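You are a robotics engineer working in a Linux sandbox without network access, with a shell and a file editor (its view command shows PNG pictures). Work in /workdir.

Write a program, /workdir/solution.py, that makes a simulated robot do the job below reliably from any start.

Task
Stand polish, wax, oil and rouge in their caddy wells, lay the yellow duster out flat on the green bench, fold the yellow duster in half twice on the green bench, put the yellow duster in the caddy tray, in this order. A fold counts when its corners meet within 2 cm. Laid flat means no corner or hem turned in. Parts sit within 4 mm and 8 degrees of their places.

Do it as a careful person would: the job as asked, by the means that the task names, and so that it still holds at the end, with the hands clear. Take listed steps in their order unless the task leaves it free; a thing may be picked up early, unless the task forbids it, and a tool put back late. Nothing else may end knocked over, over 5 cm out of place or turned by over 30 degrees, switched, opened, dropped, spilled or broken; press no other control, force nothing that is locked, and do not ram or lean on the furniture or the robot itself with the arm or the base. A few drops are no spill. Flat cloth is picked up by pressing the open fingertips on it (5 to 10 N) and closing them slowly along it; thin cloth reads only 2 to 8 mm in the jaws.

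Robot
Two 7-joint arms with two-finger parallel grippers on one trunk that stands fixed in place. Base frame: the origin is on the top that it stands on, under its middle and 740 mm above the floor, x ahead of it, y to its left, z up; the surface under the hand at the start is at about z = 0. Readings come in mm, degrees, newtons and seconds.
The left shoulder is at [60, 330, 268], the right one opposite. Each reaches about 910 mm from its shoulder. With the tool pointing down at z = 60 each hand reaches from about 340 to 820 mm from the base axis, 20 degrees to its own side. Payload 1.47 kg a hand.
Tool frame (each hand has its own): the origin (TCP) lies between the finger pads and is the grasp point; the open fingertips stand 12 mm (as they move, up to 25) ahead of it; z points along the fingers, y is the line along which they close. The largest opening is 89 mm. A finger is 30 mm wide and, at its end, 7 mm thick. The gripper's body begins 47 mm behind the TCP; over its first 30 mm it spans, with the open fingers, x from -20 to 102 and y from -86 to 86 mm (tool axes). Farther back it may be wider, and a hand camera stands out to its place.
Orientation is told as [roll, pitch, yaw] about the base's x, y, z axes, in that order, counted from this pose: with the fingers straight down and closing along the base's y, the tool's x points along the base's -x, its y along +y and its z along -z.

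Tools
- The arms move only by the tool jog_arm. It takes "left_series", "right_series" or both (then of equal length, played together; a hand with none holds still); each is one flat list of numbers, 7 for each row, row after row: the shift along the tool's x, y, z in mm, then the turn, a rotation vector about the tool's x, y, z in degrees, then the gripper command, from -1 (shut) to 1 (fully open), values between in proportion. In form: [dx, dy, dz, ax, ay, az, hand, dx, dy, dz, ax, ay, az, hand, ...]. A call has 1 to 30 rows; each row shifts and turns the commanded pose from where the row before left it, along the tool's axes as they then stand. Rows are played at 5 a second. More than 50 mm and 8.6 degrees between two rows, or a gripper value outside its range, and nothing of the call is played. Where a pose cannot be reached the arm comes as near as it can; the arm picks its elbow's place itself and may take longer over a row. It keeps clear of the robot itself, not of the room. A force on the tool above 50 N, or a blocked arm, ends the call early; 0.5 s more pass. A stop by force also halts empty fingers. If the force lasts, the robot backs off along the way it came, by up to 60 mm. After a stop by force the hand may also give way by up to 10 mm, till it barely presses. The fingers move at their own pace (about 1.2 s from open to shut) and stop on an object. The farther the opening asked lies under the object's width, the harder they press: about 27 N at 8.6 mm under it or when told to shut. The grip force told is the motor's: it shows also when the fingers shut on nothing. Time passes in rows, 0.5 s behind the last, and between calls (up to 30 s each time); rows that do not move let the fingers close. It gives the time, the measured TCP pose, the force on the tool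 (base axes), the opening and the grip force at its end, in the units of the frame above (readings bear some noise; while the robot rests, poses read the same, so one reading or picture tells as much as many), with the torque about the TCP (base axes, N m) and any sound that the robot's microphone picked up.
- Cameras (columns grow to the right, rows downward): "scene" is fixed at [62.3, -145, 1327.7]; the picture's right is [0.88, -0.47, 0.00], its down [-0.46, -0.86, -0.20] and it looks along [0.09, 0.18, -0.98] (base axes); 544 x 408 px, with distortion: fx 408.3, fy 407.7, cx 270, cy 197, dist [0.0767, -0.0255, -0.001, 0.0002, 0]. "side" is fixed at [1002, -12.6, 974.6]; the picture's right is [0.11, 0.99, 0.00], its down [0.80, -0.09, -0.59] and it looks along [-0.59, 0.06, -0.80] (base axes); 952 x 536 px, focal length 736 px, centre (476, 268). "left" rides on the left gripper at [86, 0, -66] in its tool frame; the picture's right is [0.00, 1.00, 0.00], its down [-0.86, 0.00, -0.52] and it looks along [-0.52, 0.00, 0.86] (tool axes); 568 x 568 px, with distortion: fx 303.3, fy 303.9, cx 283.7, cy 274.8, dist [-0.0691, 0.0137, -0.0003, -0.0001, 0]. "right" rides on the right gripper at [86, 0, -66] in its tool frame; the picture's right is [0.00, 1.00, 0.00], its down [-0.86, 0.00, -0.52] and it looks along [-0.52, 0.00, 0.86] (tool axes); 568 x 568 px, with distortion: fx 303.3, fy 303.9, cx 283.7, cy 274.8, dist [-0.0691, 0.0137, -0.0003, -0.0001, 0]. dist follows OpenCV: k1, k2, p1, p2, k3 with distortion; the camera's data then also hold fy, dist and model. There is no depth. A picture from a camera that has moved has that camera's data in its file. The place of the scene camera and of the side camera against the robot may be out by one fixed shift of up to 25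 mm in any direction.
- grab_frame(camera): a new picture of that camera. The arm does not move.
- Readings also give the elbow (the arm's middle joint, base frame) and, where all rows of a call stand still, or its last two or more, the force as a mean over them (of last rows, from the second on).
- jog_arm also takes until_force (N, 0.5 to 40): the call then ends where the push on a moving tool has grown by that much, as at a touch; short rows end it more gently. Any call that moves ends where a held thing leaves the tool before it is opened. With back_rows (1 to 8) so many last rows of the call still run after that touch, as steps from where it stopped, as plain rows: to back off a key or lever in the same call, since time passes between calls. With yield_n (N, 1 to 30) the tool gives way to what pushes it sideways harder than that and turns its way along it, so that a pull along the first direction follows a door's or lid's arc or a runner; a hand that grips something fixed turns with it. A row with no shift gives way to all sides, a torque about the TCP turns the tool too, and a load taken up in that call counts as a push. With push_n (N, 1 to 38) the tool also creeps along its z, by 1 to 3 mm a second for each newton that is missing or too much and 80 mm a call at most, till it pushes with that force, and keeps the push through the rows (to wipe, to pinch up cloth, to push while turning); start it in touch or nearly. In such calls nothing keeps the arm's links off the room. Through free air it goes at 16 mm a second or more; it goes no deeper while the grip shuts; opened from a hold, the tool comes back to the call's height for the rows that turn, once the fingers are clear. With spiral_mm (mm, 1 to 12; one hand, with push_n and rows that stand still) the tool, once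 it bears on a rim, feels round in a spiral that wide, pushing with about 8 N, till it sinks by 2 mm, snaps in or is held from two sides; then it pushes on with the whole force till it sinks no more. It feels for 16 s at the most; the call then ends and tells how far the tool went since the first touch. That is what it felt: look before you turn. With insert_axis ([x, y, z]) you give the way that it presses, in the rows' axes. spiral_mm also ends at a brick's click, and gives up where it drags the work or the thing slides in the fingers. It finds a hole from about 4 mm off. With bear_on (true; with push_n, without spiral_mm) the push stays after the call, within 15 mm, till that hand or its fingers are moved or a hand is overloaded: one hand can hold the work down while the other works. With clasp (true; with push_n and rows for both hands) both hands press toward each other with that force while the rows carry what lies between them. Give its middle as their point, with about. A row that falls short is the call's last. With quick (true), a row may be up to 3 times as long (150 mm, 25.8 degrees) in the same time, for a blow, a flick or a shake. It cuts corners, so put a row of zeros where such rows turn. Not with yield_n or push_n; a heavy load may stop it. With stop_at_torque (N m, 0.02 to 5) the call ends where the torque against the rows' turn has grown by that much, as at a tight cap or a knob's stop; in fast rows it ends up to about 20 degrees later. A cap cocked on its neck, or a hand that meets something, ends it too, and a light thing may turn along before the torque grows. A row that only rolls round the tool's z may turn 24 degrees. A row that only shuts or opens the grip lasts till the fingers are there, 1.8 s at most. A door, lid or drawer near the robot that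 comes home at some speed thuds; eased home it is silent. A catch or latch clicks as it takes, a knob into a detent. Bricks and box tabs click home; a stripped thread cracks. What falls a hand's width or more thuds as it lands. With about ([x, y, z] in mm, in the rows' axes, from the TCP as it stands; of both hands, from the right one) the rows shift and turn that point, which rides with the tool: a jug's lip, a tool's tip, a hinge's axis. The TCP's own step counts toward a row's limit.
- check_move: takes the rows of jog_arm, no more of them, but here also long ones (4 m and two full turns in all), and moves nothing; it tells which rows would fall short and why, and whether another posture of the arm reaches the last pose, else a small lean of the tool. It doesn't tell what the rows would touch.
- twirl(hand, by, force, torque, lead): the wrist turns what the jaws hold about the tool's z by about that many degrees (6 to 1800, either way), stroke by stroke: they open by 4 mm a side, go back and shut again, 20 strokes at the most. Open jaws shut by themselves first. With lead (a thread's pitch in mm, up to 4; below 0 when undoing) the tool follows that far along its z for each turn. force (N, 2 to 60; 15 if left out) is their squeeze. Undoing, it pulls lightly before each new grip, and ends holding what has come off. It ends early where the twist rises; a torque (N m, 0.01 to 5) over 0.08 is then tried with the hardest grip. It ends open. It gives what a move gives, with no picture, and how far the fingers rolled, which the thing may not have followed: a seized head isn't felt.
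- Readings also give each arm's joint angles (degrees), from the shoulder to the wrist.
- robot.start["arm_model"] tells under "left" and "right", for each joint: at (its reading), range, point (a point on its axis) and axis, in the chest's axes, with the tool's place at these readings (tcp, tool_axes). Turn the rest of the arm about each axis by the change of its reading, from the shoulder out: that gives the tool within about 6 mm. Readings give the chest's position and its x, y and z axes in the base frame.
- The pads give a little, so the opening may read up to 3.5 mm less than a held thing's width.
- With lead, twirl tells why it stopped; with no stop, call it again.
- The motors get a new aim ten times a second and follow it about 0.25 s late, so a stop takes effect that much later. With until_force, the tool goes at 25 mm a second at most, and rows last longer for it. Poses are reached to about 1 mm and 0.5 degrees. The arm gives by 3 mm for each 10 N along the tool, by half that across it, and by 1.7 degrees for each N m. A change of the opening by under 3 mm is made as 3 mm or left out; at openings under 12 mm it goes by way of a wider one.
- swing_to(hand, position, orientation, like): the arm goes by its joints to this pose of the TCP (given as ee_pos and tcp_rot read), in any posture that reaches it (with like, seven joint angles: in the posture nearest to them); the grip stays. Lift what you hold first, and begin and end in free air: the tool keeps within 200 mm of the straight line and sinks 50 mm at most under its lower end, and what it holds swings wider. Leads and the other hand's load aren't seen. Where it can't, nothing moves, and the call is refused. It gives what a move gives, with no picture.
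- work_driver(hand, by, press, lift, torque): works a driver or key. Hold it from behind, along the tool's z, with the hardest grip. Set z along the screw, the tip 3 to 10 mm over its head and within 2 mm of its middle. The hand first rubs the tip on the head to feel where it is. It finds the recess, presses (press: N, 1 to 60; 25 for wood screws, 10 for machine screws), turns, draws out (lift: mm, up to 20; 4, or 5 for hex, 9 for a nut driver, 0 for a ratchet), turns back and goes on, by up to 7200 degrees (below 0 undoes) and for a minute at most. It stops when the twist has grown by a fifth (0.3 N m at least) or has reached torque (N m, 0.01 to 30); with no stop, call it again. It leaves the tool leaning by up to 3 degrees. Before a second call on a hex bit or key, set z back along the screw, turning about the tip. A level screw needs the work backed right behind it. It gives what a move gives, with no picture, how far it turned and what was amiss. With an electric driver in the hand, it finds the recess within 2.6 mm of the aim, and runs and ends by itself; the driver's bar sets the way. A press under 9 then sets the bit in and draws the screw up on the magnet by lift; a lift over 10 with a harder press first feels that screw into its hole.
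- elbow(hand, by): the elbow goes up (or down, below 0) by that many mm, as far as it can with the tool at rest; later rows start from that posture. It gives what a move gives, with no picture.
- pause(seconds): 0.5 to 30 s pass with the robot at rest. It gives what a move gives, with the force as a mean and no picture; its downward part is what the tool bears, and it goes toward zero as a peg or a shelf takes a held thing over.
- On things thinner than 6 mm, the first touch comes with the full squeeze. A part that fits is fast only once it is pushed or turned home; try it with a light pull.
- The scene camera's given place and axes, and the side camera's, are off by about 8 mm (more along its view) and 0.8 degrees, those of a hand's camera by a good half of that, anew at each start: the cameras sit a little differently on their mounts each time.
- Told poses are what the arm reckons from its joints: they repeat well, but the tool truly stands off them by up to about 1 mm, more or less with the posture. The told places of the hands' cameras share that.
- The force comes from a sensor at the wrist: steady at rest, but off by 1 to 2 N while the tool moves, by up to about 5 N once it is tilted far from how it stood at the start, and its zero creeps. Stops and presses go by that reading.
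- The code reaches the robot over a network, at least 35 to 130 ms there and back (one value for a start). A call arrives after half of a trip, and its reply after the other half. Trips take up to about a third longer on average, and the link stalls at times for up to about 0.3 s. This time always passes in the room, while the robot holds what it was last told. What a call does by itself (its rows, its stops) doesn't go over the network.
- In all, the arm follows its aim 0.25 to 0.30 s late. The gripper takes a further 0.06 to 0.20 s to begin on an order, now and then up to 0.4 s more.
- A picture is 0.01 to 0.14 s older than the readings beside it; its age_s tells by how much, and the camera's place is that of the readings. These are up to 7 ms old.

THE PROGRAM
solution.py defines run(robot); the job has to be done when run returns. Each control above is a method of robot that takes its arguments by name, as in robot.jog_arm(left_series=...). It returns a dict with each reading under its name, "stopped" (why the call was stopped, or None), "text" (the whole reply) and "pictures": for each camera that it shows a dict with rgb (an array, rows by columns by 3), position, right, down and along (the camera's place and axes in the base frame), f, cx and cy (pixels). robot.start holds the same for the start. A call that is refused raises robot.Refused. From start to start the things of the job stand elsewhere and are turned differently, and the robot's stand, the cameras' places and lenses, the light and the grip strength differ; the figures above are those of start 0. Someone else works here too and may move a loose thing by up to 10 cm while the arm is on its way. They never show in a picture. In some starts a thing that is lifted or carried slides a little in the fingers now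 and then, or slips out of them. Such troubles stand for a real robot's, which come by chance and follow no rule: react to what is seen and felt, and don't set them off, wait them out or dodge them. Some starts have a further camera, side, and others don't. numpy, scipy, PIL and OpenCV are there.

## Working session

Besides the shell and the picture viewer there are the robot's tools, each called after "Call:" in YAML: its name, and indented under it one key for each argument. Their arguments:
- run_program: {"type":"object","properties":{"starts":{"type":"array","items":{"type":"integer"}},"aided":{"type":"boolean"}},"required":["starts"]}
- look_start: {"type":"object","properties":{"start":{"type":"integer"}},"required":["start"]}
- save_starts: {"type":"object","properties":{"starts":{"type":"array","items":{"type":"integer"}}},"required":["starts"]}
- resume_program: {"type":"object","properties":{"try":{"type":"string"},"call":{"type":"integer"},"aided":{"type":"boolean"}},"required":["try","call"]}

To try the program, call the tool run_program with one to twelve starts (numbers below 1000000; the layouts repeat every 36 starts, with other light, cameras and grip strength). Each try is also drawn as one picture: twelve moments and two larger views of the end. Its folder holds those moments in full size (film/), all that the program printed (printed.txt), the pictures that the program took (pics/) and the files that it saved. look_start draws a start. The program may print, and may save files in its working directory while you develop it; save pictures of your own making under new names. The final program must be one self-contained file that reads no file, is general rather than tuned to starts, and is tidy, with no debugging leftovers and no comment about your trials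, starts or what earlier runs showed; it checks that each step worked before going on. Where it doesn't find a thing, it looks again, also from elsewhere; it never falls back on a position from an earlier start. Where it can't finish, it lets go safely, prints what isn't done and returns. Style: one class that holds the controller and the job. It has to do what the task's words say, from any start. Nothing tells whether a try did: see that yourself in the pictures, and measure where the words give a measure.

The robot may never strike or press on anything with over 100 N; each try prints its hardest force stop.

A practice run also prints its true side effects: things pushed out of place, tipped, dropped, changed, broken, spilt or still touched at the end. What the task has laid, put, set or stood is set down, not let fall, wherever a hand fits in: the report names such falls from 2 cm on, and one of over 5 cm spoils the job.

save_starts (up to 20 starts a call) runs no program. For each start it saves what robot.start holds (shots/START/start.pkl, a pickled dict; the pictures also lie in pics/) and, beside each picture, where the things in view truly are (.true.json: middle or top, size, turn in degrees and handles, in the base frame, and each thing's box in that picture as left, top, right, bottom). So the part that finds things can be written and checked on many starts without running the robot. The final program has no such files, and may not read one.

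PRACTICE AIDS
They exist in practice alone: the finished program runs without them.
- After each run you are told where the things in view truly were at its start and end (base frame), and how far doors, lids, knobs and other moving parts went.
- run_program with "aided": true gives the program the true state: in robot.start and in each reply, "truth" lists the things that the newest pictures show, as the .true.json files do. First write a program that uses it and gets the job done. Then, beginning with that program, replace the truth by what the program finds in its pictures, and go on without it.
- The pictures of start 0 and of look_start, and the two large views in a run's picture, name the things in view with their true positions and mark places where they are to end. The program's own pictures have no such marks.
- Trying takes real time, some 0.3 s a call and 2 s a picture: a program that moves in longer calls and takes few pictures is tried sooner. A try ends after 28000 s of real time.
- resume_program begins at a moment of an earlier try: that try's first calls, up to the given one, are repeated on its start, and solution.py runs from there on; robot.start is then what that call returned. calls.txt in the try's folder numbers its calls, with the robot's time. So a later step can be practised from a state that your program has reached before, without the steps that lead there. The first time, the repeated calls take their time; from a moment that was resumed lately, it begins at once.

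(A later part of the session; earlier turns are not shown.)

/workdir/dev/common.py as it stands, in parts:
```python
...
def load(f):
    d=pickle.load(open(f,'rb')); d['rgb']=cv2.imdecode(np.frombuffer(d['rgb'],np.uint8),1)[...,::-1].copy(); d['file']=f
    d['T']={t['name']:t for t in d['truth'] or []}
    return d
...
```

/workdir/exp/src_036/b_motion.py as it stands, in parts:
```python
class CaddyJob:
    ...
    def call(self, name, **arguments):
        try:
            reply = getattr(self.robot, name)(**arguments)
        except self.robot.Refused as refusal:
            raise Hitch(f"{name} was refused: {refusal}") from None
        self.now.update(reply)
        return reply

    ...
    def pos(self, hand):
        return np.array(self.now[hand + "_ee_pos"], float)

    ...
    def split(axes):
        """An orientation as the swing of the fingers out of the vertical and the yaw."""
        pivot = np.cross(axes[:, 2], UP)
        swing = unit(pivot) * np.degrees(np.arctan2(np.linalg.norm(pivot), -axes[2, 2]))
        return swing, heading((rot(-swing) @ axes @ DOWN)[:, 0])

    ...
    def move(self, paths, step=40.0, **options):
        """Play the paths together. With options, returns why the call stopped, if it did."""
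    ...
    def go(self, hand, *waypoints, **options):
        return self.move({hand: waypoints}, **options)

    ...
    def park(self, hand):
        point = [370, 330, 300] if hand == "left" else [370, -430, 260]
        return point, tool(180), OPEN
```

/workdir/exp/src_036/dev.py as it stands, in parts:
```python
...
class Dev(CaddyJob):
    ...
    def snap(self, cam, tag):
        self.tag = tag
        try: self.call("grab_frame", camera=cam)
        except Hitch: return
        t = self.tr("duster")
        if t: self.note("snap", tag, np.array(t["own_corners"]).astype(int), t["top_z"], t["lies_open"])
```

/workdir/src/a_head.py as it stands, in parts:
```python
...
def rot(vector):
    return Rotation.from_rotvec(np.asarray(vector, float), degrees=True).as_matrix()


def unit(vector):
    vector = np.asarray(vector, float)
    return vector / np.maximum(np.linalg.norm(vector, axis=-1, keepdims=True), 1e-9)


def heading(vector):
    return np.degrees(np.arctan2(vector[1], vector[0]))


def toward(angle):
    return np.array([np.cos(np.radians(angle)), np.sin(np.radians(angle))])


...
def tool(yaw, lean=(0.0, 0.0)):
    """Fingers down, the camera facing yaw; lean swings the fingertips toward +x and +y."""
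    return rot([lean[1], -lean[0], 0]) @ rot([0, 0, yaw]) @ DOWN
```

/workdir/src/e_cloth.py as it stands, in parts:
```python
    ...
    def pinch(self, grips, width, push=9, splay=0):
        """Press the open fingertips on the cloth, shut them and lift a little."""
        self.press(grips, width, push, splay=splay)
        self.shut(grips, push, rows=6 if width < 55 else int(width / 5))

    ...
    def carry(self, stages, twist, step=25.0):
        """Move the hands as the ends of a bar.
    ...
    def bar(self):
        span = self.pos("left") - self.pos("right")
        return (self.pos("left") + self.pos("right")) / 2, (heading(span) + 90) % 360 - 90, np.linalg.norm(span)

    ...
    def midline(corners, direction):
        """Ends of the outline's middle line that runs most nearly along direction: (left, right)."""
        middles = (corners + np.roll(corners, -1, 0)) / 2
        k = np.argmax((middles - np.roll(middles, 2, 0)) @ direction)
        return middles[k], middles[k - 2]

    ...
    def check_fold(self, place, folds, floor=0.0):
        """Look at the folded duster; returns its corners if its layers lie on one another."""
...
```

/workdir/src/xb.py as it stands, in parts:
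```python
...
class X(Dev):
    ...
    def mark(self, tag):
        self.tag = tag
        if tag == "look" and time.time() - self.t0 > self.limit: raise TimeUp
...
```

```bash
cd /workdir; cat src/xr.py; cat src/xs.py | cut -c1-300 | head; cat build.sh; cat dev/pk.py; cat dev/dry7.py; cat exp/queue.txt
```

```text
def run(robot):
    import os
    j = X(robot); j.rng = rng = np.random.default_rng(int.from_bytes(os.urandom(4), "little"))
    key = min(STATES, key=lambda k: abs(k[3] - robot.start["t"]) + np.abs(np.subtract(k[:3], robot.start["left_joint angles"][:3])).sum())
    tag, mount, caddy, spot, _ = STATES[key]
    j.mount, j.caddy, j.spot = map(np.array, (mount, caddy, spot)); j.brink, j.board_edge = j.spot + [179, 200]; j.splay = 0
    j.v = dict(f2=(60, 12, 6), ov=41, cl=(27, 40, 50), dr=(15, 28), stop=0)
    try:
        q = open("/workdir/exp/queue.txt").read().splitlines(); j.v.update(eval("dict(%s)" % q[0])); open("/workdir/exp/queue.txt", "w").write("\n".join(q[1:]))
    except Exception as e: j.note("no queue", e)
    j.note("VARIANT", j.v)
    view = j.develop(dict(robot.start["pictures"]["left"], opening=88))
    corners = j.quadrangle(j.outline(view, 4 if tag == "fold1" else 8))[0]
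    try:
        corners = j.fold_again(corners) if tag == "fold1" else corners
        if not j.v["stop"]: j.stow(corners); j.note("STOWED")
    except Hitch as e: j.note("CYCLE HITCH", e)
STATES = {(58.3, -2.4, -3.3, 546): ('fold1', [-4.64, 4.22, 5.01, -0.04, 0.07, 0.44], [399.9, 350.7, -0.0], [418.0, -81.0], [568.0, -81.0, 7.0]), (69.3, -2.6, -13.9, 722): ('fold1', [4.4, 1.64, -1.05, -0.2, -0.06, 0.36], [400.8, 349.9, 0.1], [418.0, -81.0], [568.0, -84.0, 2.0]), (158.1, 15.4, -110.5,
#!/bin/bash
cd /workdir; out=""; for p in "$@"; do out="$out src/$p.py"; done; cat $out > solution.py; python3 -c "import ast;ast.parse(open('/workdir/solution.py').read())"
import sys
sys.path.insert(0,'/workdir/dev')
from common import *
out,cols,sc=sys.argv[1],int(sys.argv[2]),float(sys.argv[3])
ims=[]
for p in sys.argv[4:]:
    for d in loads(p+'.pkl'):
        im=d['rgb'];f=d['file']
        if im.shape[1]==952: im=im[:,192:760]
        im=np.ascontiguousarray(im)
        cv2.putText(im,f.split('/')[3].replace('_start','s')+' '+os.path.basename(f)[1:-4],(5,25),0,0.8,(255,60,60),2); ims.append(im)
sheet(ims,cols,'/workdir/viz/'+out+'.png',sc); print(len(ims))
from dry4 import *
for edge in (120,70):
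    r=Dry(); j=J(r); j.note=j.mark=j.snap=lambda *a:None; j.v=dict(f2=(60, 12, 6), ov=41, cl=(27, 40, 50), dr=(15, 28), stop=0)
    j.caddy=np.array([400,edge+231,0.]); j.brink=598; j.board_edge=edge; j.spot=np.array([584,edge-35])-165
    j.poses={n:(j.on_caddy(j.caddy,S['WELLS'][n],14),np.eye(3)) for n in S['PARTS']}
    j.picture=lambda:None
    def cf(place,folds,floor=0.):
        j.look_from([place[0] - 20, place[1] + 20 * (folds == 1), floor + (440, 320)[folds - 1]], [*place, floor], 180)
        return square(place,0,168,335 if folds==1 else 168)[0]
    j.check_fold=cf; j.f2=lambda:(60,10,12); j.unpinch=lambda:None
    home=lambda: j.look_from([j.spot[0]-15,j.spot[1]+100,560],[j.spot[0]-15,j.spot[1],0],180)
    for turn in (0,8,-8):
        P,ring=square(j.spot,turn)
        r.tag='hem %d'%turn; home(); print(j.by_hem(ring,52,['near']))
        P2,ring2=square(j.spot,turn,260,335); r.tag='hemn %d'%turn; home(); print(j.by_hem(ring2,52,['left']))
        for f2 in ((50,19,4),):
            j.v['f2']=f2
            r.tag='f1 %d'%turn; home(); c=j.fold_once(P); r.tag='f2'; c=j.fold_again(c); r.tag='stow'; j.stow(c)
    for k,v in r.warn.items(): print(k,len(v),v[0],max(v,key=lambda w:w[2]))
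```

```bash
cd /workdir; cat src/c_vision.py; cat dev/mkres.py
```

```text
    # ---------------------------------------------------------------- pictures

    def picture(self):
        view = self.call("grab_frame", camera="left")["pictures"]["left"]
        return self.develop(dict(view, opening=self.opening("left")))

    def develop(self, view):
        image = cv2.GaussianBlur(view["rgb"].astype(np.float32), (0, 0), 0.7)
        if self.balance is None:
            upper = image[:FINGER_ROW].reshape(-1, 3)
            bench = upper[(upper[:, 1] > 1.12 * upper[:, 0]) & (upper[:, 1] > 0.97 * upper[:, 2])]
            self.balance = (BENCH_COLOUR / np.median(bench, 0)).astype(np.float32)
        image *= self.balance
        return dict(view, image=image, **{f"paint {k}": share for k, share in enumerate(self.paints(image[:FINGER_ROW]))})

    def camera(self, view, mount=None):
        mount = self.mount if mount is None else mount
        axes = np.column_stack([view["right"], view["down"], view["along"]])
        return view["position"] + axes @ mount[:3], axes @ rot(mount[3:])

    def project(self, view, points, mount=None):
        eye, axes = self.camera(view, mount)
        local = (points - eye) @ axes
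        x, y = (np.clip(local[..., k] / np.maximum(local[..., 2], 1), -1.6, 1.6) for k in (0, 1))
        k1, k2, p1, p2, k3 = view.get("dist", [0] * 5)
        r = x * x + y * y
        gain = 1 + r * (k1 + r * (k2 + r * k3))
        column = view["f"] * (x * gain + 2 * p1 * x * y + p2 * (r + 2 * x * x)) + view["cx"]
        row = view.get("fy", view["f"]) * (y * gain + p1 * (r + 2 * y * y) + 2 * p2 * x * y) + view["cy"]
        return np.stack([column, row], -1)

    @staticmethod
    def sample(image, pixels):
        pixels = pixels.astype(np.float32)
        return cv2.remap(image, pixels[..., 0], pixels[..., 1], cv2.INTER_LINEAR)

    @staticmethod
    def in_sight(view, pixels):
        """Which pixels lie in the picture and off the fingers."""
        rows, columns = view["image"].shape[:2]
        between = (np.abs(pixels[:, 0] - view["cx"]) < 1.4 * view["opening"] + 25) & (pixels[:, 1] < rows - 45)
        return np.all(pixels > 5, 1) & (pixels[:, 0] < columns - 6) & ((pixels[:, 1] < FINGER_ROW) | between)

    def colours_at(self, view, places, height, layer="image"):
        points = np.concatenate([places, np.full(places.shape[:-1] + (1,), height)], -1)
        return self.sample(view[layer], self.project(view, points))

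    def plan_view(self, view, xs, ys, height, layer="image"):
        """The picture laid onto a level plane; rows follow xs and columns ys."""
        return self.colours_at(view, np.stack(np.meshgrid(xs, ys, indexing="ij"), -1), height, layer)

    # ---------------------------------------------------------------- seeing the duster

    @staticmethod
    def yellowness(colours):
        red, green, blue = np.moveaxis(colours, -1, 0)
        return (np.minimum(red, 1.1 * green) - blue - 1.2 * np.maximum(red - 1.3 * green, 0)) / (colours.max(-1) + 12)

    def outline(self, view, height=1.5):
        """The duster's outline, anticlockwise in steps of 2 mm, or None."""
        xs, ys = np.arange(*MAP_X), np.arange(*MAP_Y)
        yellow = self.yellowness(self.plan_view(view, xs, ys, height))
        if np.sum(yellow > 0.45) < 2000:
            return None
        level = np.median(yellow[yellow > 0.45])
        core = cv2.morphologyEx((yellow > 0.8 * level).astype(np.uint8), cv2.MORPH_OPEN, np.ones((5, 5), np.uint8))
        near = cv2.dilate(core, np.ones((21, 21), np.uint8)) > 0
        ground = np.median(np.r_[yellow[near & (core == 0)], 0])
        mask = (near & (yellow > (level + max(ground, 0.07)) / 2)).astype(np.uint8)
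        mask = cv2.morphologyEx(mask, cv2.MORPH_OPEN, np.ones((3, 3), np.uint8))
        mask = cv2.morphologyEx(mask, cv2.MORPH_CLOSE, np.ones((5, 5), np.uint8))
        contours = cv2.findContours(mask, cv2.RETR_EXTERNAL, cv2.CHAIN_APPROX_NONE)[0]
        if not contours or max(map(cv2.contourArea, contours)) < 2000:
            return None
        ring = max(contours, key=cv2.contourArea)[:, 0, ::-1] + np.array([xs[0], ys[0]], float)
        if cv2.contourArea(ring.astype(np.float32), True) < 0:
            ring = ring[::-1]
        ring = np.mean([np.roll(ring, shift, 0) for shift in range(-2, 3)], 0)
        run = np.r_[0, np.cumsum(np.linalg.norm(np.roll(ring, -1, 0) - ring, axis=1))]
        return np.column_stack([np.interp(np.arange(0, run[-1], 2.0), run[:-1], ring[:, k]) for k in (0, 1)])

    @staticmethod
    def bends(ring, span):
        """Inner angle at each point of the outline, between the points so many steps away."""
        ahead, behind = np.roll(ring, -span, 0) - ring, np.roll(ring, span, 0) - ring
        return np.degrees(np.arctan2(np.sum(across(ahead) * behind, 1), np.sum(ahead * behind, 1))) % 360

    def tips(self, view, ring):
        """Where the outline sticks out, each place with the odds that it is a corner lying free."""
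        inward = across(unit(np.roll(ring, -2, 0) - np.roll(ring, 2, 0)))
        depths = np.array([-30.0, -7, 3, 8, 14, 20])[:, None]
        light = np.log(self.colours_at(view, ring[:, None] + inward[:, None] * depths, 1.5)[..., 1] + 1)
        near, far = self.bends(ring, 6), self.bends(ring, 16)
        bend, count, found = (near + far) / 2, len(ring), []
        for i in np.flatnonzero(bend < 150):
            if np.argmin(bend[np.arange(i - 10, i + 11) % count]) != 10:
                continue
            hems = light[np.r_[i - 22:i - 4, i + 5:i + 23] % count]
            shadow, ripple = np.clip(hems[:, 0] - hems[:, 1], 0, 0.4).mean(), hems[:, 2:].std()
            doubt = 0.07 * abs(near[i] - 100) + 0.02 * abs(far[i] - 93) + 7 * (shadow + ripple) - 2.4
            edges = [unit(ring[(i + 22 * way) % count] - ring[(i + 3 * way) % count]) for way in (1, -1)]
            found.append(dict(index=i, place=ring[i], edges=edges, odds=1 / (1 + np.exp(doubt))))
        return found

    @staticmethod
    def quadrangle(ring):
        """The four corners, anticlockwise, at which the outline's sides meet, and how far it strays."""
        box = cv2.boxPoints(cv2.minAreaRect(ring.astype(np.float32))).astype(float)
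        marks = np.sort([np.argmin(np.linalg.norm(ring - corner, axis=1)) for corner in box])
        sides = [np.roll(ring, -a, 0)[:(b - a) % len(ring)] for a, b in zip(marks, np.roll(marks, -1))]
        if min(map(len, sides)) < 40:
            return box, np.inf, np.inf
        corners, blunt = [], 0.0
        for before, after in zip(sides[-1:] + sides[:-1], sides):
            parts = before[-34:-6], after[6:34]
            normals = [np.linalg.svd(part - part.mean(0))[2][1] for part in parts]
            if abs(normals[0] @ normals[1]) > 0.7:
                return box, np.inf, np.inf
            corners.append(np.linalg.solve(normals, [n @ part.mean(0) for n, part in zip(normals, parts)]))
            blunt = max(blunt, np.linalg.norm(ring - corners[-1], axis=1).min())
        corners = np.array(corners)
        wavy = max(np.abs((side - a) @ across(unit(b - a))).max()
                   for side, a, b in zip(sides, corners, np.roll(corners, -1, 0)))
        return corners, blunt, wavy

    # ---------------------------------------------------------------- seeing the caddy

    @staticmethod
    def caddy_edges():
        """Points on the edges of the caddy's top face, and the normals that point onto that face."""
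        points, normals = [], []

        def frame(low, high, counts, sense):
            for axis in (0, 1):
                for level, way in ((low[axis], sense), (high[axis], -sense)):
                    for share in (np.arange(counts[axis]) + 0.5) / counts[axis]:
                        point = np.add(low, share * np.subtract(high, low))
                        point[axis] = level
                        points.append(point)
                        normals.append(way * np.eye(2)[axis])

        frame(-CADDY_HALF, CADDY_HALF, (24, 28), 1)
        frame(TRAY - TRAY_HALF, TRAY + TRAY_HALF, (24, 20), -1)
        frame(WELLS["rouge"] - [13, 19], WELLS["rouge"] + [13, 19], (5, 4), -1)
        for name, radius, count in (("polish", 20, 28), ("wax", 25, 32), ("oil", 11, 16)):
            for angle in np.arange(count) * 360 / count:
                points.append(WELLS[name] + radius * toward(angle))
                normals.append(toward(angle))
        return np.array(points), np.array(normals)

    @staticmethod
    def on_caddy(caddy, places, height=CADDY_TOP):
        level = np.asarray(places, float) @ rot([0, 0, caddy[2]])[:2, :2].T + caddy[:2]
        return np.concatenate([level, np.full(level.shape[:-1] + (1,), height)], -1)

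    def seek(self, view, pixels, normals, reach, contrast):
        """The edge on each normal, near where the whole figure fits best within reach.

        contrast rates the colours inside and outside of an edge.
        """
        steps = np.arange(-reach - 1, reach + 1.01, 0.5)
        colours = self.sample(view["image"], pixels[:, None] + steps[None, :, None] * normals[:, None])
        rating, steps = np.maximum(contrast(colours[:, 4:], colours[:, :-4]), 0), steps[2:-2]
        shifts = np.mgrid[-reach:reach + 1, -reach:reach + 1].reshape(2, -1)
        along = normals @ shifts[:, np.hypot(*shifts) <= reach]
        common = along[:, np.argmax(np.take_along_axis(rating, np.rint(2 * (along + reach)).astype(int), 1).sum(0))]
        best = np.clip(np.argmax(rating * np.exp(-((steps - common[:, None]) / (2 + reach / 2)) ** 2), 1), 1, len(steps) - 2)
        before, peak, after = (rating[np.arange(len(best)), best + k] for k in (-1, 0, 1))
        offset = steps[best] + 0.25 * np.clip((before - after) / np.minimum(before - 2 * peak + after, -1e-6), -2, 2)
        return pixels + offset[:, None] * normals, peak

    @staticmethod
    def settle(misfit, values, weights, prior, spread, scale):
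        """Robust Gauss-Newton steps on the values, held to the prior within the spread."""
        for _ in range(3):
            errors = misfit(values)
            slopes = np.column_stack([(misfit(values + 0.05 * e) - errors) / 0.05 for e in np.eye(len(values))])
            trust = weights / (1 + (errors / scale) ** 2) ** 2
            values = values - np.linalg.solve(slopes.T @ (trust[:, None] * slopes) + np.diag(spread ** -2.0),
                                              slopes.T @ (trust * errors) + (values - prior) / spread**2)
        return values, misfit(values)

    def fit_caddy(self, views, caddy, calibrate=False, reaches=(14, 8, 5, 3, 2, 2), turn=30):
        """The caddy's pose, the camera's mount, and the share of its walls' edges in sight that were found."""
        points, normals = self.caddy_edges()
        values = np.r_[caddy, self.mount]
        prior = np.r_[caddy, np.zeros(6) if calibrate else self.mount]
        spread = np.r_[100, 100, turn, [8, 8, 8, 1.2, 1.2, 1.2] if calibrate else [1e-3] * 6]

        def pixels(view, values, shift=0.0):
            return self.project(view, self.on_caddy(values, points + shift), values[3:])

        def wood(inner, outer):
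            warm = inner[..., 0] > 1.15 * inner[..., 2]
            return (inner - outer) @ [1, 0.3, -0.7] / (inner[..., 0].max(1, keepdims=True) + 20) * warm

        def misfit(values):
            return np.concatenate([np.sum((pixels(view, values)[seen] - at) * normal, 1) for view, seen, normal, at, _ in found])

        for reach in reaches:
            found = []
            for view in views:
                here = pixels(view, values)
                normal = across(unit(pixels(view, values, across(normals)) - here))
                normal *= np.sign(np.sum(normal * (pixels(view, values, normals) - here), 1))[:, None]
                seen = self.in_sight(view, here)
                if seen.sum() > 20:
                    found.append((view, seen, normal[seen], *self.seek(view, here[seen], normal[seen], reach, wood)))
            if not found:
                return caddy, self.mount, 0.0
            weights = np.concatenate([ramp(rating, 0, 0.1) ** 2 for *_, rating in found])
            values, errors = self.settle(misfit, values, weights, prior, spread, reach / 2)
        rims = np.all(np.abs(points - [WELLS["oil"][0], 0]) < [27, CADDY_HALF[1] - 2], 1)
        walls = np.concatenate([~rims[seen] & (at[:, 1] < FINGER_ROW) for _, seen, _, at, _ in found])
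        return values[:3], values[3:], np.sum(walls * weights * (np.abs(errors) < 0.4 * reaches[-1])) / max(walls.sum(), 15)

    def find_caddy(self, view):
        """The rough pose of the patch of wood that is most like the caddy in size, or None."""
        xs, ys = np.arange(120, 640, 2), np.arange(-100, 700, 2)
        red, green, blue = np.moveaxis(self.plan_view(view, xs, ys, CADDY_TOP - 8), -1, 0)
        wood = ((red > green) & (red < 1.35 * green) & (blue > 0.56 * green) & (blue < 0.82 * green)).astype(np.uint8)
        wood = cv2.morphologyEx(wood, cv2.MORPH_CLOSE, np.ones((5, 5), np.uint8))
        wood = cv2.morphologyEx(wood, cv2.MORPH_OPEN, np.ones((7, 7), np.uint8))
        for contour in cv2.findContours(wood, cv2.RETR_EXTERNAL, cv2.CHAIN_APPROX_NONE)[0]:
            box = 2 * cv2.boxPoints(cv2.minAreaRect(contour))[:, ::-1] + [xs[0], ys[0]]
            sides = sorted((box[1] - box[0], box[2] - box[1]), key=np.linalg.norm, reverse=True)
            if np.abs(np.linalg.norm(sides, axis=1) - 2 * CADDY_HALF).max() < 45:
                return np.array([*box.mean(0), (heading(sides[0]) + 90) % 180 - 90])
        return None

# writes src/xr.py: resume driver with embedded states
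import sys; sys.path.insert(0,'/workdir/dev')
from common import *
S={}
for f in sorted(glob.glob('/workdir/runs/02[5-9]_start*/p*_left_fold[12].pkl')+glob.glob('/workdir/runs/03*_start*/p*_left_fold[12].pkl')):
    d=pickle.load(open(f,'rb')); n=d['n']
    t=[l.split()[1] for l in open(os.path.dirname(f)+'/calls.txt') if l.split()[0]==str(n)]
    c=[x for x in d['truth'] or [] if 'duster' in x['name']]
    if not t or not c: continue
    S[tuple(np.round(d['now']['left_joint angles'],1).tolist()[:3])+(round(float(t[0])),)]=(d['tag'],np.round(d['mount'],2).tolist(),np.round(d['caddy'],1).tolist(),np.round(d['spot'],1).tolist(),np.mean(np.array(c[0]['own_corners']),0).round().tolist())
open('/workdir/src/xs.py','w').write('STATES = %r\n'%S)
print(len(S))
```

```bash
cd /workdir; cat > src/xn.py <<'EOF'
def fold_cone(self, corners):
    ends = self.midline(corners, toward(0))
    line = unit(ends[0] - ends[1]); tilt, width, inset = self.v["cone"]
    self.move({"right": [self.park("right")]})
    self.pinch({"left": (ends[1] + inset * line, heading(line))}, width)
    y = self.board_edge - 145
    def at(x, z, lean): return [x, y, z], tool(90, (lean, 0)) @ rot([0, tilt, 0])
    p = self.pos("left")
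    self.go("left", (p + [20, 0, 80],), step=20)
    self.snap("side", "up")
    self.go("left", ([p[0] + 70, p[1], 280],), step=20)
    self.snap("side", "up")
    self.go("left", at(520, 280, 0), at(self.brink + 26, 265, 15), (None, None, None, 5), step=20)
    self.snap("side", "hung"); self.snap("left", "hung")
    end = self.brink - 245
    self.go("left", at(self.brink + 26, 80, 18), at(self.brink - 34, 55, 18), at(end, 38, 20), step=25)
    self.snap("side", "laid")
    self.grip["left"] = 2.0
    self.go("left", (*at(end - 10, 40, 20), 40, 4), (None, None, None, 2), at(end - 10, 75, 20), at(end - 10, 130, 20), step=25)
    self.mark("fold2")
    return self.check_fold(np.array([end + 100, y]), 2)
X.fold_cone = fold_cone
EOF
sed -i 's/corners = j.fold_again(corners) if tag/corners = getattr(j, j.v.get("mode", "fold_again"))(corners) if tag/' src/xr.py
python3 dev/mkres.py; ./build.sh a_head b_motion c_vision c2_parts d_parts e_cloth dev xb xn xs xr; echo 'mode="fold_cone",cone=(35,52,14),stop=1' > exp/queue.txt
```

```text
24
```

Call:
resume_program:
  try: "025_start13"
  call: 184
  aided: true

```text
start 13: the program ran to its end; ended at 473 s after 22 calls; force stops 0; side effects: none; picture: runs/042_start13/film.png
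truly, at the start (base frame, mm): small oil bottle middle [512.0, 170.0, 53.0], turned 90.0 degrees; brass polish bottle middle [366.0, 156.0, 57.0], turned -159.0 degrees; wax tin middle [533.0, 103.0, 30.0], turned -108.0 degrees; red rouge bar middle [438.0, 134.0, 44.0], turned -45.0 degrees; yellow duster middle [378.0, -71.0, 21.0], its own corners [[414.0, -21.0, 2.0], [493.0, -63.0, 1.0], [342.0, -51.0, 44.0], [289.0, -4.0, 1.0]], 22% lying open; green bench top [200.0, 195.0, 0.0], turned -90.0 degrees; caddy tray top [429.0, 351.0, 14.0], turned 90.0 degrees; oak polishing caddy middle [400.0, 351.0, 25.0], turned 90.0 degrees; polishing board middle [400.0, 295.0, 5.0], turned 90.0 degrees
truly, at the end (base frame, mm): small oil bottle middle [291.0, 381.0, 58.0], turned -166.0 degrees; brass polish bottle middle [290.0, 266.0, 62.0], turned -9.0 degrees; wax tin middle [292.0, 328.0, 39.0], turned 55.0 degrees; red rouge bar middle [292.0, 436.0, 49.0], turned 90.0 degrees; yellow duster middle [454.0, -16.0, 4.0], its own corners [[562.0, 12.0, 6.0], [561.0, 9.0, 1.0], [566.0, 1.0, 2.0], [568.0, 0.0, 4.0]], 27% lying open; green bench top [200.0, 195.0, 0.0], turned -90.0 degrees; caddy tray top [429.0, 351.0, 14.0], turned 90.0 degrees; polishing board middle [400.0, 295.0, 5.0], turned 90.0 degrees; oak polishing caddy middle [400.0, 351.0, 25.0], turned 90.0 degrees
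```

```bash
cd /workdir; cat runs/042_start13/log.txt | cut -c1-260; python3 dev/pk.py n2 4 0.7 '042_start13/p*'
```

```text
[0 430s 0r] VARIANT {'f2': [60, 12, 6], 'ov': 41, 'cl': [27, 40, 50], 'dr': [15, 28], 'stop': 1, 'mode': 'fold_cone', 'cone': [35, 52, 14]}
[6 445s 40r] pinched [['left', [415.8, -84.4, 26.5], [0.0, 1.8, 10.5], 3.6]]
[7 446s 46r] lifted [3.6]
[9 448s 62r] snap up [[533, -195, 2], [531, 35, 3], [532, 37, 1], [534, -193, 1]] 127.0 0.3
[11 450s 79r] snap up [[537, -80, 67], [537, -56, 70], [538, -64, 59], [536, -71, 62]] 273.0 0.1
[13 456s 112r] snap hung [[661, -6, 35], [628, -9, 33], [639, -14, 29], [644, -20, 29]] 260.0 0.1
[14 456s 114r] snap hung [[672, -2, 37], [639, -7, 34], [650, -11, 30], [655, -17, 29]] 260.0 0.1
[16 461s 144r] snap laid [[562, 12, 6], [561, 9, 1], [565, 1, 2], [567, 0, 4]] 34.0 0.3
[22 473s 164r] TRUE fold2 [[562, 12, 6], [561, 9, 1], [566, 1, 2], [568, 0, 4]] 18.0 27.0 max 13.6
[22 473s 164r] folded [[468.6, -130.4], [569.6, 5.7], [423.4, 98.3], [329.6, -41.6]] excess [-0.0, 3.5, 4.5, 8.0] blunt 10.0 wavy 9.0
7
```

View /workdir/viz/n2.png

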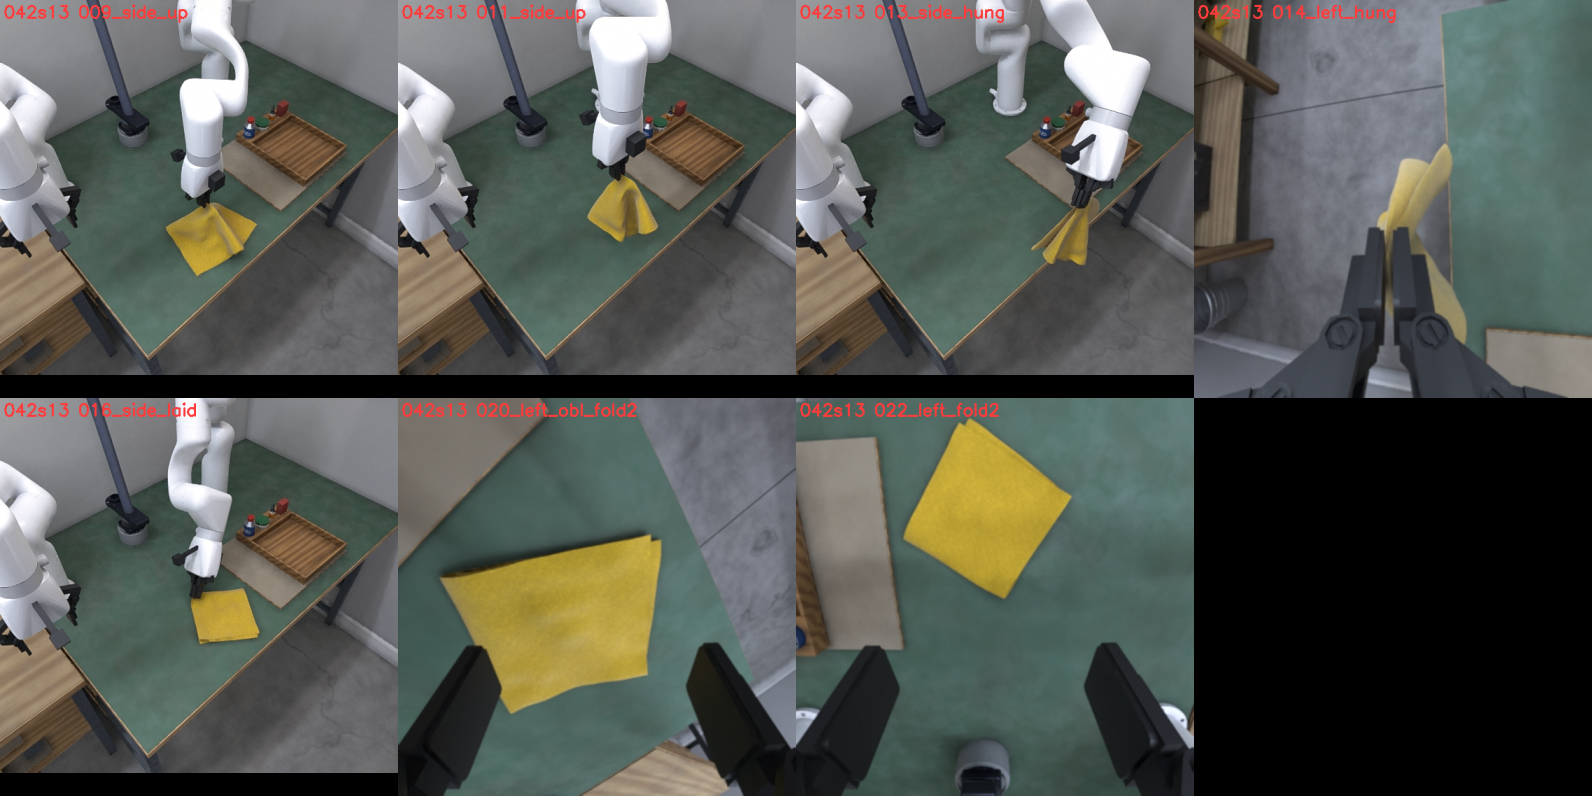

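```bash
cd /workdir; grep -n "" runs/041_start52/log.txt | sed -n '/\[155 /,/\[183 /p' | cut -c1-330; grep "" runs/041_start41/log.txt | sed -n '/\[329 /,/\[345 /p' | cut -c1-330; ls runs/041_start52 | grep -E "p1[5-8]"; python3 dev/pk.py lost 4 0.7 '041_start52/p15*' '041_start52/p16*' '041_start52/p17*' '041_start41/p32*' '041_start41/p33*' '041_start41/p343*'
```

```text
101:[155 356s 695r] TRUE look [[530, 65, 6], [521, -250, 2], [332, -201, 5], [388, 117, 11]] 40.0 64.0 max 390.5
102:[155 356s 695r] haul {'left': [386.2, 71.0], 'right': [328.0, -211.0]} [-71.0, -11.3]
103:[163 372s 728r] TRUE hauled [[473, 74, 16], [483, -248, 2], [289, -215, 2], [282, 109, 11]] 28.0 72.0 max 409.8
104:[163 372s 728r] flat? [[256.8, -221.1], [498.6, -253.5], [493.6, 74.0], [277.4, 111.7]] [333.5, 243.9, 327.5, 219.5] blunt 5.4 wavy 24.6 cover 74.2
105:[163 372s 728r] pair near {'left': [300.6, 66.2], 'right': [293.5, -179.3]} {'left': 180, 'right': 0} width 52.0 {'left': 219.5, 'near': 333.5} {'left': 206.7, 'near': 326.5}
106:[169 390s 781r] pinched [['left', [301.9, 64.7, 26.4], [0.1, 1.2, 8.0], 2.4], ['right', [294.7, -179.0, 27.5], [0.6, 0.5, 2.9], 3.5]]
107:[170 391s 785r] lifted [2.4, 3.1]
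108:[172 396s 807r] stretched 254.9 over True [2.4, 3.1]
109:[178 411s 858r] TRUE look [[487, 75, -739], [519, -246, -739], [706, -230, -732], [620, 70, -737]] -705.0 60.0 max 375.5
110:[181 415s 863r] TRUE look [[487, 75, -739], [519, -246, -739], [706, -230, -732], [620, 70, -737]] -705.0 60.0 max 375.5
111:[183 418s 869r] TRUE look [[487, 75, -739], [519, -246, -739], [706, -230, -732], [620, 70, -737]] -705.0 60.0 max 375.5
[329 839s 2823r] TRUE look [[257, -276, 2], [585, -267, 1], [580, 47, 1], [268, 23, 6]] 33.0 90.0 max 456.8
[329 839s 2823r] flat? [[257.7, -275.1], [593.7, -272.2], [590.2, 35.2], [259.2, -5.9]] [269.2, 336.0, 307.4, 333.6] blunt 12.0 wavy 22.2 cover 91.6
[329 839s 2823r] pair left {'left': [550.0, 2.0], 'right': [306.3, -28.3]} {'left': 180, 'right': 180} width 52.0 {'left': 333.6, 'near': 269.2} {'left': 311.1, 'near': 245.4}
[335 856s 2863r] pinched [['left', [552.3, 0.8, 26.2], [-1.3, 1.3, 8.9], 3.6], ['right', [307.3, -27.5, 26.1], [0.8, -2.4, 8.6], 2.4]]
[336 856s 2867r] lifted [3.6, 2.4]
[338 862s 2885r] stretched 243.9 over True [3.6, 2.4]
[343 876s 2938r] TRUE look [[640, -426, -738], [611, -204, -704], [611, -19, -739], [642, -322, -739]] -697.0 25.0 max 408.0
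[345 879s 2941r] TRUE look [[640, -426, -738], [611, -204, -704], [611, -19, -739], [642, -322, -739]] -697.0 25.0 max 408.0
p155_left_look.pkl
p163_left_hauled.pkl
p178_left_look.pkl
p181_left_look.pkl
p183_left_look.pkl
p187_left_look.pkl
p189_left_look.pkl
5
```

View /workdir/viz/lost.png

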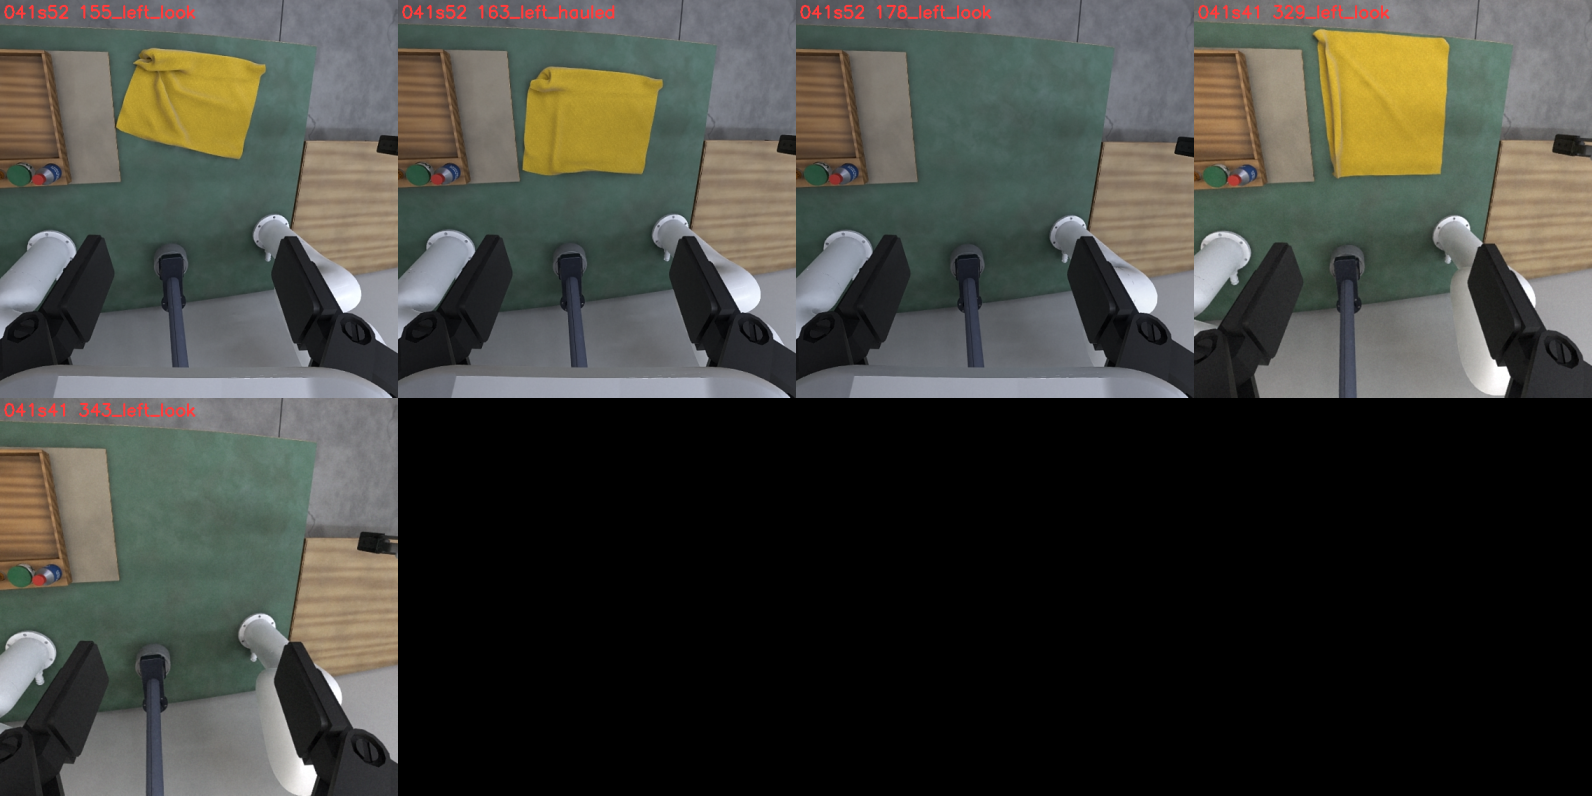

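```bash
cd /workdir; cat > dev/cadmove.py <<'EOF'
import sys; sys.path.insert(0,'/workdir/dev')
from common import *
for d in sorted(glob.glob('/workdir/runs/%s_start*'%sys.argv[1])):
    last=None; out=[]
    for f in sorted(glob.glob(d+'/p*.pkl'), key=lambda f:int(os.path.basename(f)[1:].split('_')[0])):
        p=pickle.load(open(f,'rb'))
        c=[x for x in p['truth'] or [] if 'oak polishing' in x['name']]
        if not c: continue
        v=np.array([*c[0]['centre'][:2],c[0]['yaw']],float)
        if last is not None and np.abs(v-last[0]).max()>1.2: out.append('%d(%s)->%d(%s): %s'%(last[1],last[2],p['n'],p['tag'],np.round(v-last[0],1).tolist()))
        last=v,p['n'],p['tag']
    print(os.path.basename(d),out)
EOF
python3 dev/cadmove.py 041
```

```text
041_start36 []
041_start37 []
041_start38 []
041_start41 ['37(wax_held)->44(survey): [-6.0, -4.0, 1.0]']
041_start43 []
041_start45 ['39(wax_held)->48(survey): [-7.0, -1.0, 3.0]']
041_start46 []
041_start47 ['55(oil_held)->64(survey): [-3.0, -5.0, 1.0]']
041_start49 ['38(wax_held)->47(survey): [-7.0, -1.0, -1.0]']
041_start50 ['113(wax_tray)->122(survey): [2.0, 21.0, 3.0]', '317(rouge_held)->326(survey): [-3.0, -4.0, 1.0]']
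041_start51 ['37(wax_held)->46(survey): [-4.0, -7.0, 1.0]']
041_start52 []
```

```bash
cd /workdir; cat > dev/over.py <<'EOF'
import sys,glob,re,ast,numpy as np
rows=[]
for run in sys.argv[1:]:
  for f in sorted(glob.glob('/workdir/runs/%s_start*/log.txt'%run)):
    L=open(f).read().splitlines(); prev=None
    for i,l in enumerate(L):
        if ' flat? ' in l: prev=l
        if 'over True' in l:
            nx=[m for m in L[i+1:i+30] if ' TRUE ' in m]
            if len(nx)<2: continue
            c=np.array(ast.literal_eval(re.search(r'\[\[.*\]\]',nx[0]).group()))
            o=np.sort(np.maximum(c[:,0]-595,0)+np.maximum(-c[:,2],0))[2:]
            fl=[m for m in L[i+1:i+30] if ' flat? ' in m]
            g=lambda m: re.search(r'\] blunt (\S+) wavy (\S+) cover (\S+)',m).groups()
            rows.append((o.mean(),f.split('/')[3],l.split()[0],o,np.sort(c[:,0])[:2],g(prev),g(fl[0]) if fl else None))
for r in sorted(rows,key=lambda r:r[0]): print(*r[1:])
EOF
python3 dev/over.py 041 025; grep -A7 "^172 " runs/041_start52/moves.txt | cut -c1-330; grep -E "^17[2-6] " runs/041_start52/calls.txt | cut -c1-200
```

```text
041_start45 [171 [0 0] [231 244] ('6.2', '22.3', '82.5') ('inf', 'inf', '17.4')
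041_start36 [141 [93 94] [343 371] ('8.0', '25.5', '71.7') ('4.8', '3.1', '102.6')
025_start11 [213 [ 90 104] [398 401] ('8.2', '11.6', '84.0') ('8.2', '19.0', '96.5')
025_start11 [295 [ 93 104] [366 376] ('10.3', '41.3', '82.6') ('8.0', '7.2', '102.2')
025_start15 [240 [ 91 109] [366 382] ('15.5', '11.6', '101.8') ('13.3', '11.7', '102.7')
025_start16 [224 [ 93 110] [350 366] ('6.2', '6.1', '92.1') ('2.2', '2.6', '103.6')
041_start41 [260 [101 108] [365 372] ('14.7', '21.3', '92.8') ('15.6', '11.5', '102.4')
041_start46 [400 [104 105] [365 367] ('17.8', '13.7', '81.9') ('8.6', '8.4', '102.8')
025_start10 [294 [100 109] [364 370] ('4.7', '9.7', '98.9') ('3.2', '4.2', '103.0')
025_start16 [163 [105 105] [418 434] ('14.1', '31.7', '81.2') ('7.1', '6.2', '94.2')
041_start38 [153 [ 99 113] [349 370] ('4.8', '5.7', '101.6') ('3.8', '3.2', '103.2')
041_start41 [282 [104 108] [367 377] ('15.6', '11.5', '102.4') ('11.5', '9.0', '102.4')
041_start45 [271 [103 111] [366 368] ('5.0', '25.8', '92.6') ('3.6', '4.2', '102.6')
041_start41 [303 [ 97 118] [366 371] ('11.5', '9.0', '102.4') ('11.3', '7.8', '102.4')
041_start50 [449 [106 109] [366 370] ('6.3', '28.6', '76.3') ('5.6', '4.3', '103.0')
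025_start19 [381 [105 110] [382 384] ('15.2', '20.4', '96.2') ('6.4', '9.5', '103.0')
041_start49 [158 [108 111] [366 366] ('4.3', '6.4', '82.5') ('3.9', '4.0', '102.9')
025_start13 [155 [108 111] [364 365] ('4.4', '5.7', '84.4') ('5.1', '4.2', '102.9')
041_start45 [363 [110 110] [365 368] ('3.4', '29.1', '80.2') ('3.8', '4.0', '102.3')
041_start46 [311 [100 120] [366 368] ('9.6', '9.8', '97.9') ('4.4', '3.3', '102.8')
041_start46 [275 [111 115] [364 392] ('3.7', '7.9', '100.4') ('14.8', '12.4', '101.9')
025_start3 [196 [113 113] [371 373] ('14.0', '45.7', '69.1') ('6.5', '6.1', '101.6')
041_start43 [261 [109 118] [368 434] ('10.3', '28.7', '63.0') ('4.2', '46.5', '88.4')
025_start7 [309 [113 115] [366 367] ('5.3', '4.4', '92.3') ('2.8', '4.0', '102.9')
025_start1 [207 [115 116] [366 373] ('4.8', '10.8', '72.5') ('8.6', '6.7', '102.7')
041_start43 [209 [ 70 163] [419 420] ('1.7', '25.4', '59.3') ('inf', 'inf', '85.4')
041_start51 [332 [117 119] [366 383] ('5.2', '24.6', '91.6') ('8.2', '8.0', '101.9')
041_start36 [246 [113 125] [365 394] ('9.2', '43.3', '68.8') ('4.6', '3.9', '103.1')
025_start19 [300 [110 141] [393 407] ('6.4', '28.2', '68.9') ('8.5', '15.0', '102.1')
041_start43 [308 [116 140] [387 405] ('4.4', '19.4', '90.7') ('4.7', '4.3', '102.5')
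041_start51 [172 [107 153] [367 410] ('15.7', '19.6', '61.4') ('7.7', '5.0', '102.1')
041_start38 [123 [ 96 166] [365 430] ('8.1', '38.1', '67.5') ('4.8', '5.7', '101.6')
041_start37 [385 [117 147] [379 416] ('11.7', '22.9', '94.1') ('5.1', '3.4', '103.1')
041_start47 [186 [125 139] [383 401] ('6.2', '20.4', '89.6') ('5.1', '4.6', '102.1')
041_start46 [252 [116 154] [375 437] ('7.7', '11.5', '48.5') ('3.7', '7.9', '100.4')
025_start11 [265 [102 170] [388 510] ('8.2', '25.2', '84.1') ('10.3', '41.3', '82.6')
025_start7 [256 [128 148] [400 450] ('15.3', '18.1', '62.6') ('15.5', '23.8', '82.0')
025_start10 [263 [121 156] [405 424] ('3.8', '10.3', '70.9') ('4.7', '9.7', '98.9')
041_start45 [237 [132 149] [385 466] ('4.7', '14.3', '75.1') ('5.0', '25.8', '92.6')
041_start51 [299 [110 180] [384 518] ('7.4', '22.5', '61.3') ('5.2', '24.6', '91.6')
041_start43 [398 [139 160] [429 453] ('10.2', '27.5', '72.2') ('10.6', '21.2', '101.3')
025_start15 [209 [149 153] [409 421] ('4.1', '10.0', '70.3') ('15.5', '11.6', '101.8')
041_start37 [206 [156 162] [418 428] ('8.4', '8.7', '86.7') ('4.7', '5.1', '102.6')
041_start47 [154 [139 192] [404 468] ('25.8', '47.9', '55.7') ('6.2', '20.4', '89.6')
041_start37 [176 [158 180] [468 513] ('20.2', '26.3', '68.6') ('8.4', '8.7', '86.7')
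041_start37 [355 [150 199] [420 460] ('12.1', '31.3', '62.2') ('11.7', '22.9', '94.1')
025_start14 [241 [159 196] [421 447] ('12.7', '30.4', '59.2') ('6.9', '5.3', '102.4')
025_start7 [279 [149 208] [418 438] ('15.5', '23.8', '82.0') ('5.3', '4.4', '92.3')
025_start4 [231 [166 203] [436 475] ('11.8', '35.7', '62.2') ('9.5', '8.4', '101.7')
041_start41 [227 [213 249] [471 501] ('27.0', '40.7', '54.9') ('14.7', '21.3', '92.8')
041_start41 [338 [783 786] [611 611] ('12.0', '22.2', '91.6') None
041_start52 [172 [762 843] [487 519] ('5.4', '24.6', '74.2') None
172 395.8 jog_arm stopped in row 5 (right hand): the force on the tool changed by as much as was asked; the commanded pose now lies on the row's line, as far along as the tool got ([388.8, 49.8, 370.4], [6.1, -10.2, 30.6, 102.9, 5.3, 85.7, 125.7], [50.0, 304.0, 564.1], 2.4, [-0.1, -1.9, -0.3]) ([388.0, -211.1, 369.6], [-6.6, -26
173 402.5 jog_arm None ([600.5, 47.3, 45.8], [13.5, 34.8, 16.7, 105.9, -32.3, 31.1, 142.6], [258.9, 267.0, 479.9], 2.4, [-0.2, -0.2, -0.2]) ([601.2, -209.6, 47.4], [-2.8, 25.5, 15.0, 121.7, -26.6, 20.9, 123.7], [232.1, -324.9, 511.2], 3.1, [-0.3, 0.6, 0.2])
174 403.3 jog_arm None ([618.4, 47.0, 36.7], [13.6, 38.2, 16.1, 101.6, -32.1, 31.8, 141.2], [271.0, 264.1, 467.2], 2.4, [-0.3, 0.0, -0.5]) ([618.7, -209.7, 38.1], [-2.1, 29.1, 14.1, 117.6, -26.9, 21.4, 123.3], [247.0, -324.0, 499.0], 3.1, [0.0, 0.3, 0.3])
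175 406.6 jog_arm None ([618.5, 46.9, 149.6], [11.1, 27.0, 20.3, 99.8, -23.5, 43.6, 134.1], [229.9, 277.9, 507.0], 36.4, [-0.1, 0.1, -0.2]) ([618.2, -208.4, 149.5], [-6.7, 16.3, 20.7, 115.8, -15.1, 35.2, 113.8], [190.1, -327.0, 536.0], 35.7, [-0.5, 0.3, 0.0])
176 409.8 jog_arm None ([332.0, 4.3, 478.5], [13.0, -21.2, 28.5, 98.1, 9.2, 84.8, 42.8], [-7.2, 319.9, 558.2], 88.9, [0.0, -0.1, -0.5]) ([369.5, -429.6, 260.8], [-18.7, -30.0, 0.6, 139.4, 0.5, 70.2, -18.2], [-36.1, -297.1, 548.1], 88.9, [0.6, -0.5, 0.3])
177 411.2 elbow None ([332.0, 4.0, 478.2], [42.1, -17.8, 7.6, 98.2, -0.6, 84.1, 50.9], [26.1, 351.9, 562.9], 88.9, [0.0, 0.0, -0.2]) ([369.5, -428.6, 260.2], [-18.7, -30.0, 0.8, 139.5, 0.5, 70.2, -17.8], [-35.1, -297.1, 547.9], 88.9, [0.0, -0.2, 0.1])
179 413.9 jog_arm None ([348.0, 310.4, 477.5], [37.3, -41.6, -15.7, 111.2, -15.1, 97.6, 20.6], [-55.9, 435.8, 521.0], 88.9, [0.1, -0.2, -0.4]) ([370.6, -430.8, 260.0], [-18.7, -29.6, 0.6, 139.3, 0.4, 70.1, -18.5], [-33.9, -298.0, 548.9], 88.9, [-0.1, -0.2, 0.0])
180 415.0 elbow None ([348.1, 310.4, 477.4], [25.7, -39.9, -10.4, 111.6, -10.0, 96.0, 14.6], [-69.1, 403.0, 526.0], 88.9, [-0.2, 0.0, -0.4]) ([370.6, -430.8, 260.0], [-18.7, -29.6, 0.6, 139.3, 0.4, 70.1, -18.5], [-33.9, -298.0, 548.9], 88.9, [0.0, -0.2, -0.1])
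172 395.8 s jog_arm
173 402.5 s jog_arm
174 403.3 s jog_arm
175 406.6 s jog_arm
176 409.8 s jog_arm
```

```bash
cd /workdir; cat > src/xo.py <<'EOF'
def run(robot):
    j = X(robot); j.splay = 0; j.grip = dict(left=0, right=0)
    twist = {'left': 180, 'right': 0}; middle, angle, gap = j.bar(); end, y = middle[0], middle[1]
    j.snap("side", "a"); j.snap("scene", "a")
    j.carry([([end + 18, y, 40], 90, gap, 15, 36, 4)], twist); j.snap("side", "b")
    j.carry([([end + 18, y, 40], 90, gap, 15, None, 2)], twist); j.snap("side", "c")
    j.carry([([end + 30, y, 80], 90, gap, 15)], twist); j.snap("side", "d")
    j.carry([([end, y, 150], 90, gap, 15)], twist); j.snap("side", "e"); j.call("pause", seconds=2); j.snap("side", "f")
EOF
./build.sh a_head b_motion c_vision c2_parts d_parts e_cloth dev xb xo; ls runs/041_start52/film | head -3; python3 -c "
import json,glob
print(glob.glob('/workdir/runs/041_start52/pics/*')[:5], glob.glob('/workdir/runs/041_start41/pics/*side*')[:5])"
```

```text
00_0s.png
01_25s.png
02_45s.png
['/workdir/runs/041_start52/pics/233_left.json', '/workdir/runs/041_start52/pics/065_left.png', '/workdir/runs/041_start52/pics/077_left.png', '/workdir/runs/041_start52/pics/190_left.json', '/workdir/runs/041_start52/pics/139_left.png'] ['/workdir/runs/041_start41/pics/000_side.json', '/workdir/runs/041_start41/pics/000_side.png']
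```

```bash
cd /workdir; ls runs/041_start52/pics | grep 000; sed -i 's/j.snap("side", "a"); //; s/"side"/"scene"/g' src/xo.py; ./build.sh a_head b_motion c_vision c2_parts d_parts e_cloth dev xb xo
```

```text
000_left.json
000_left.png
000_right.json
000_right.png
000_scene.json
000_scene.png
000_side.json
000_side.png
```

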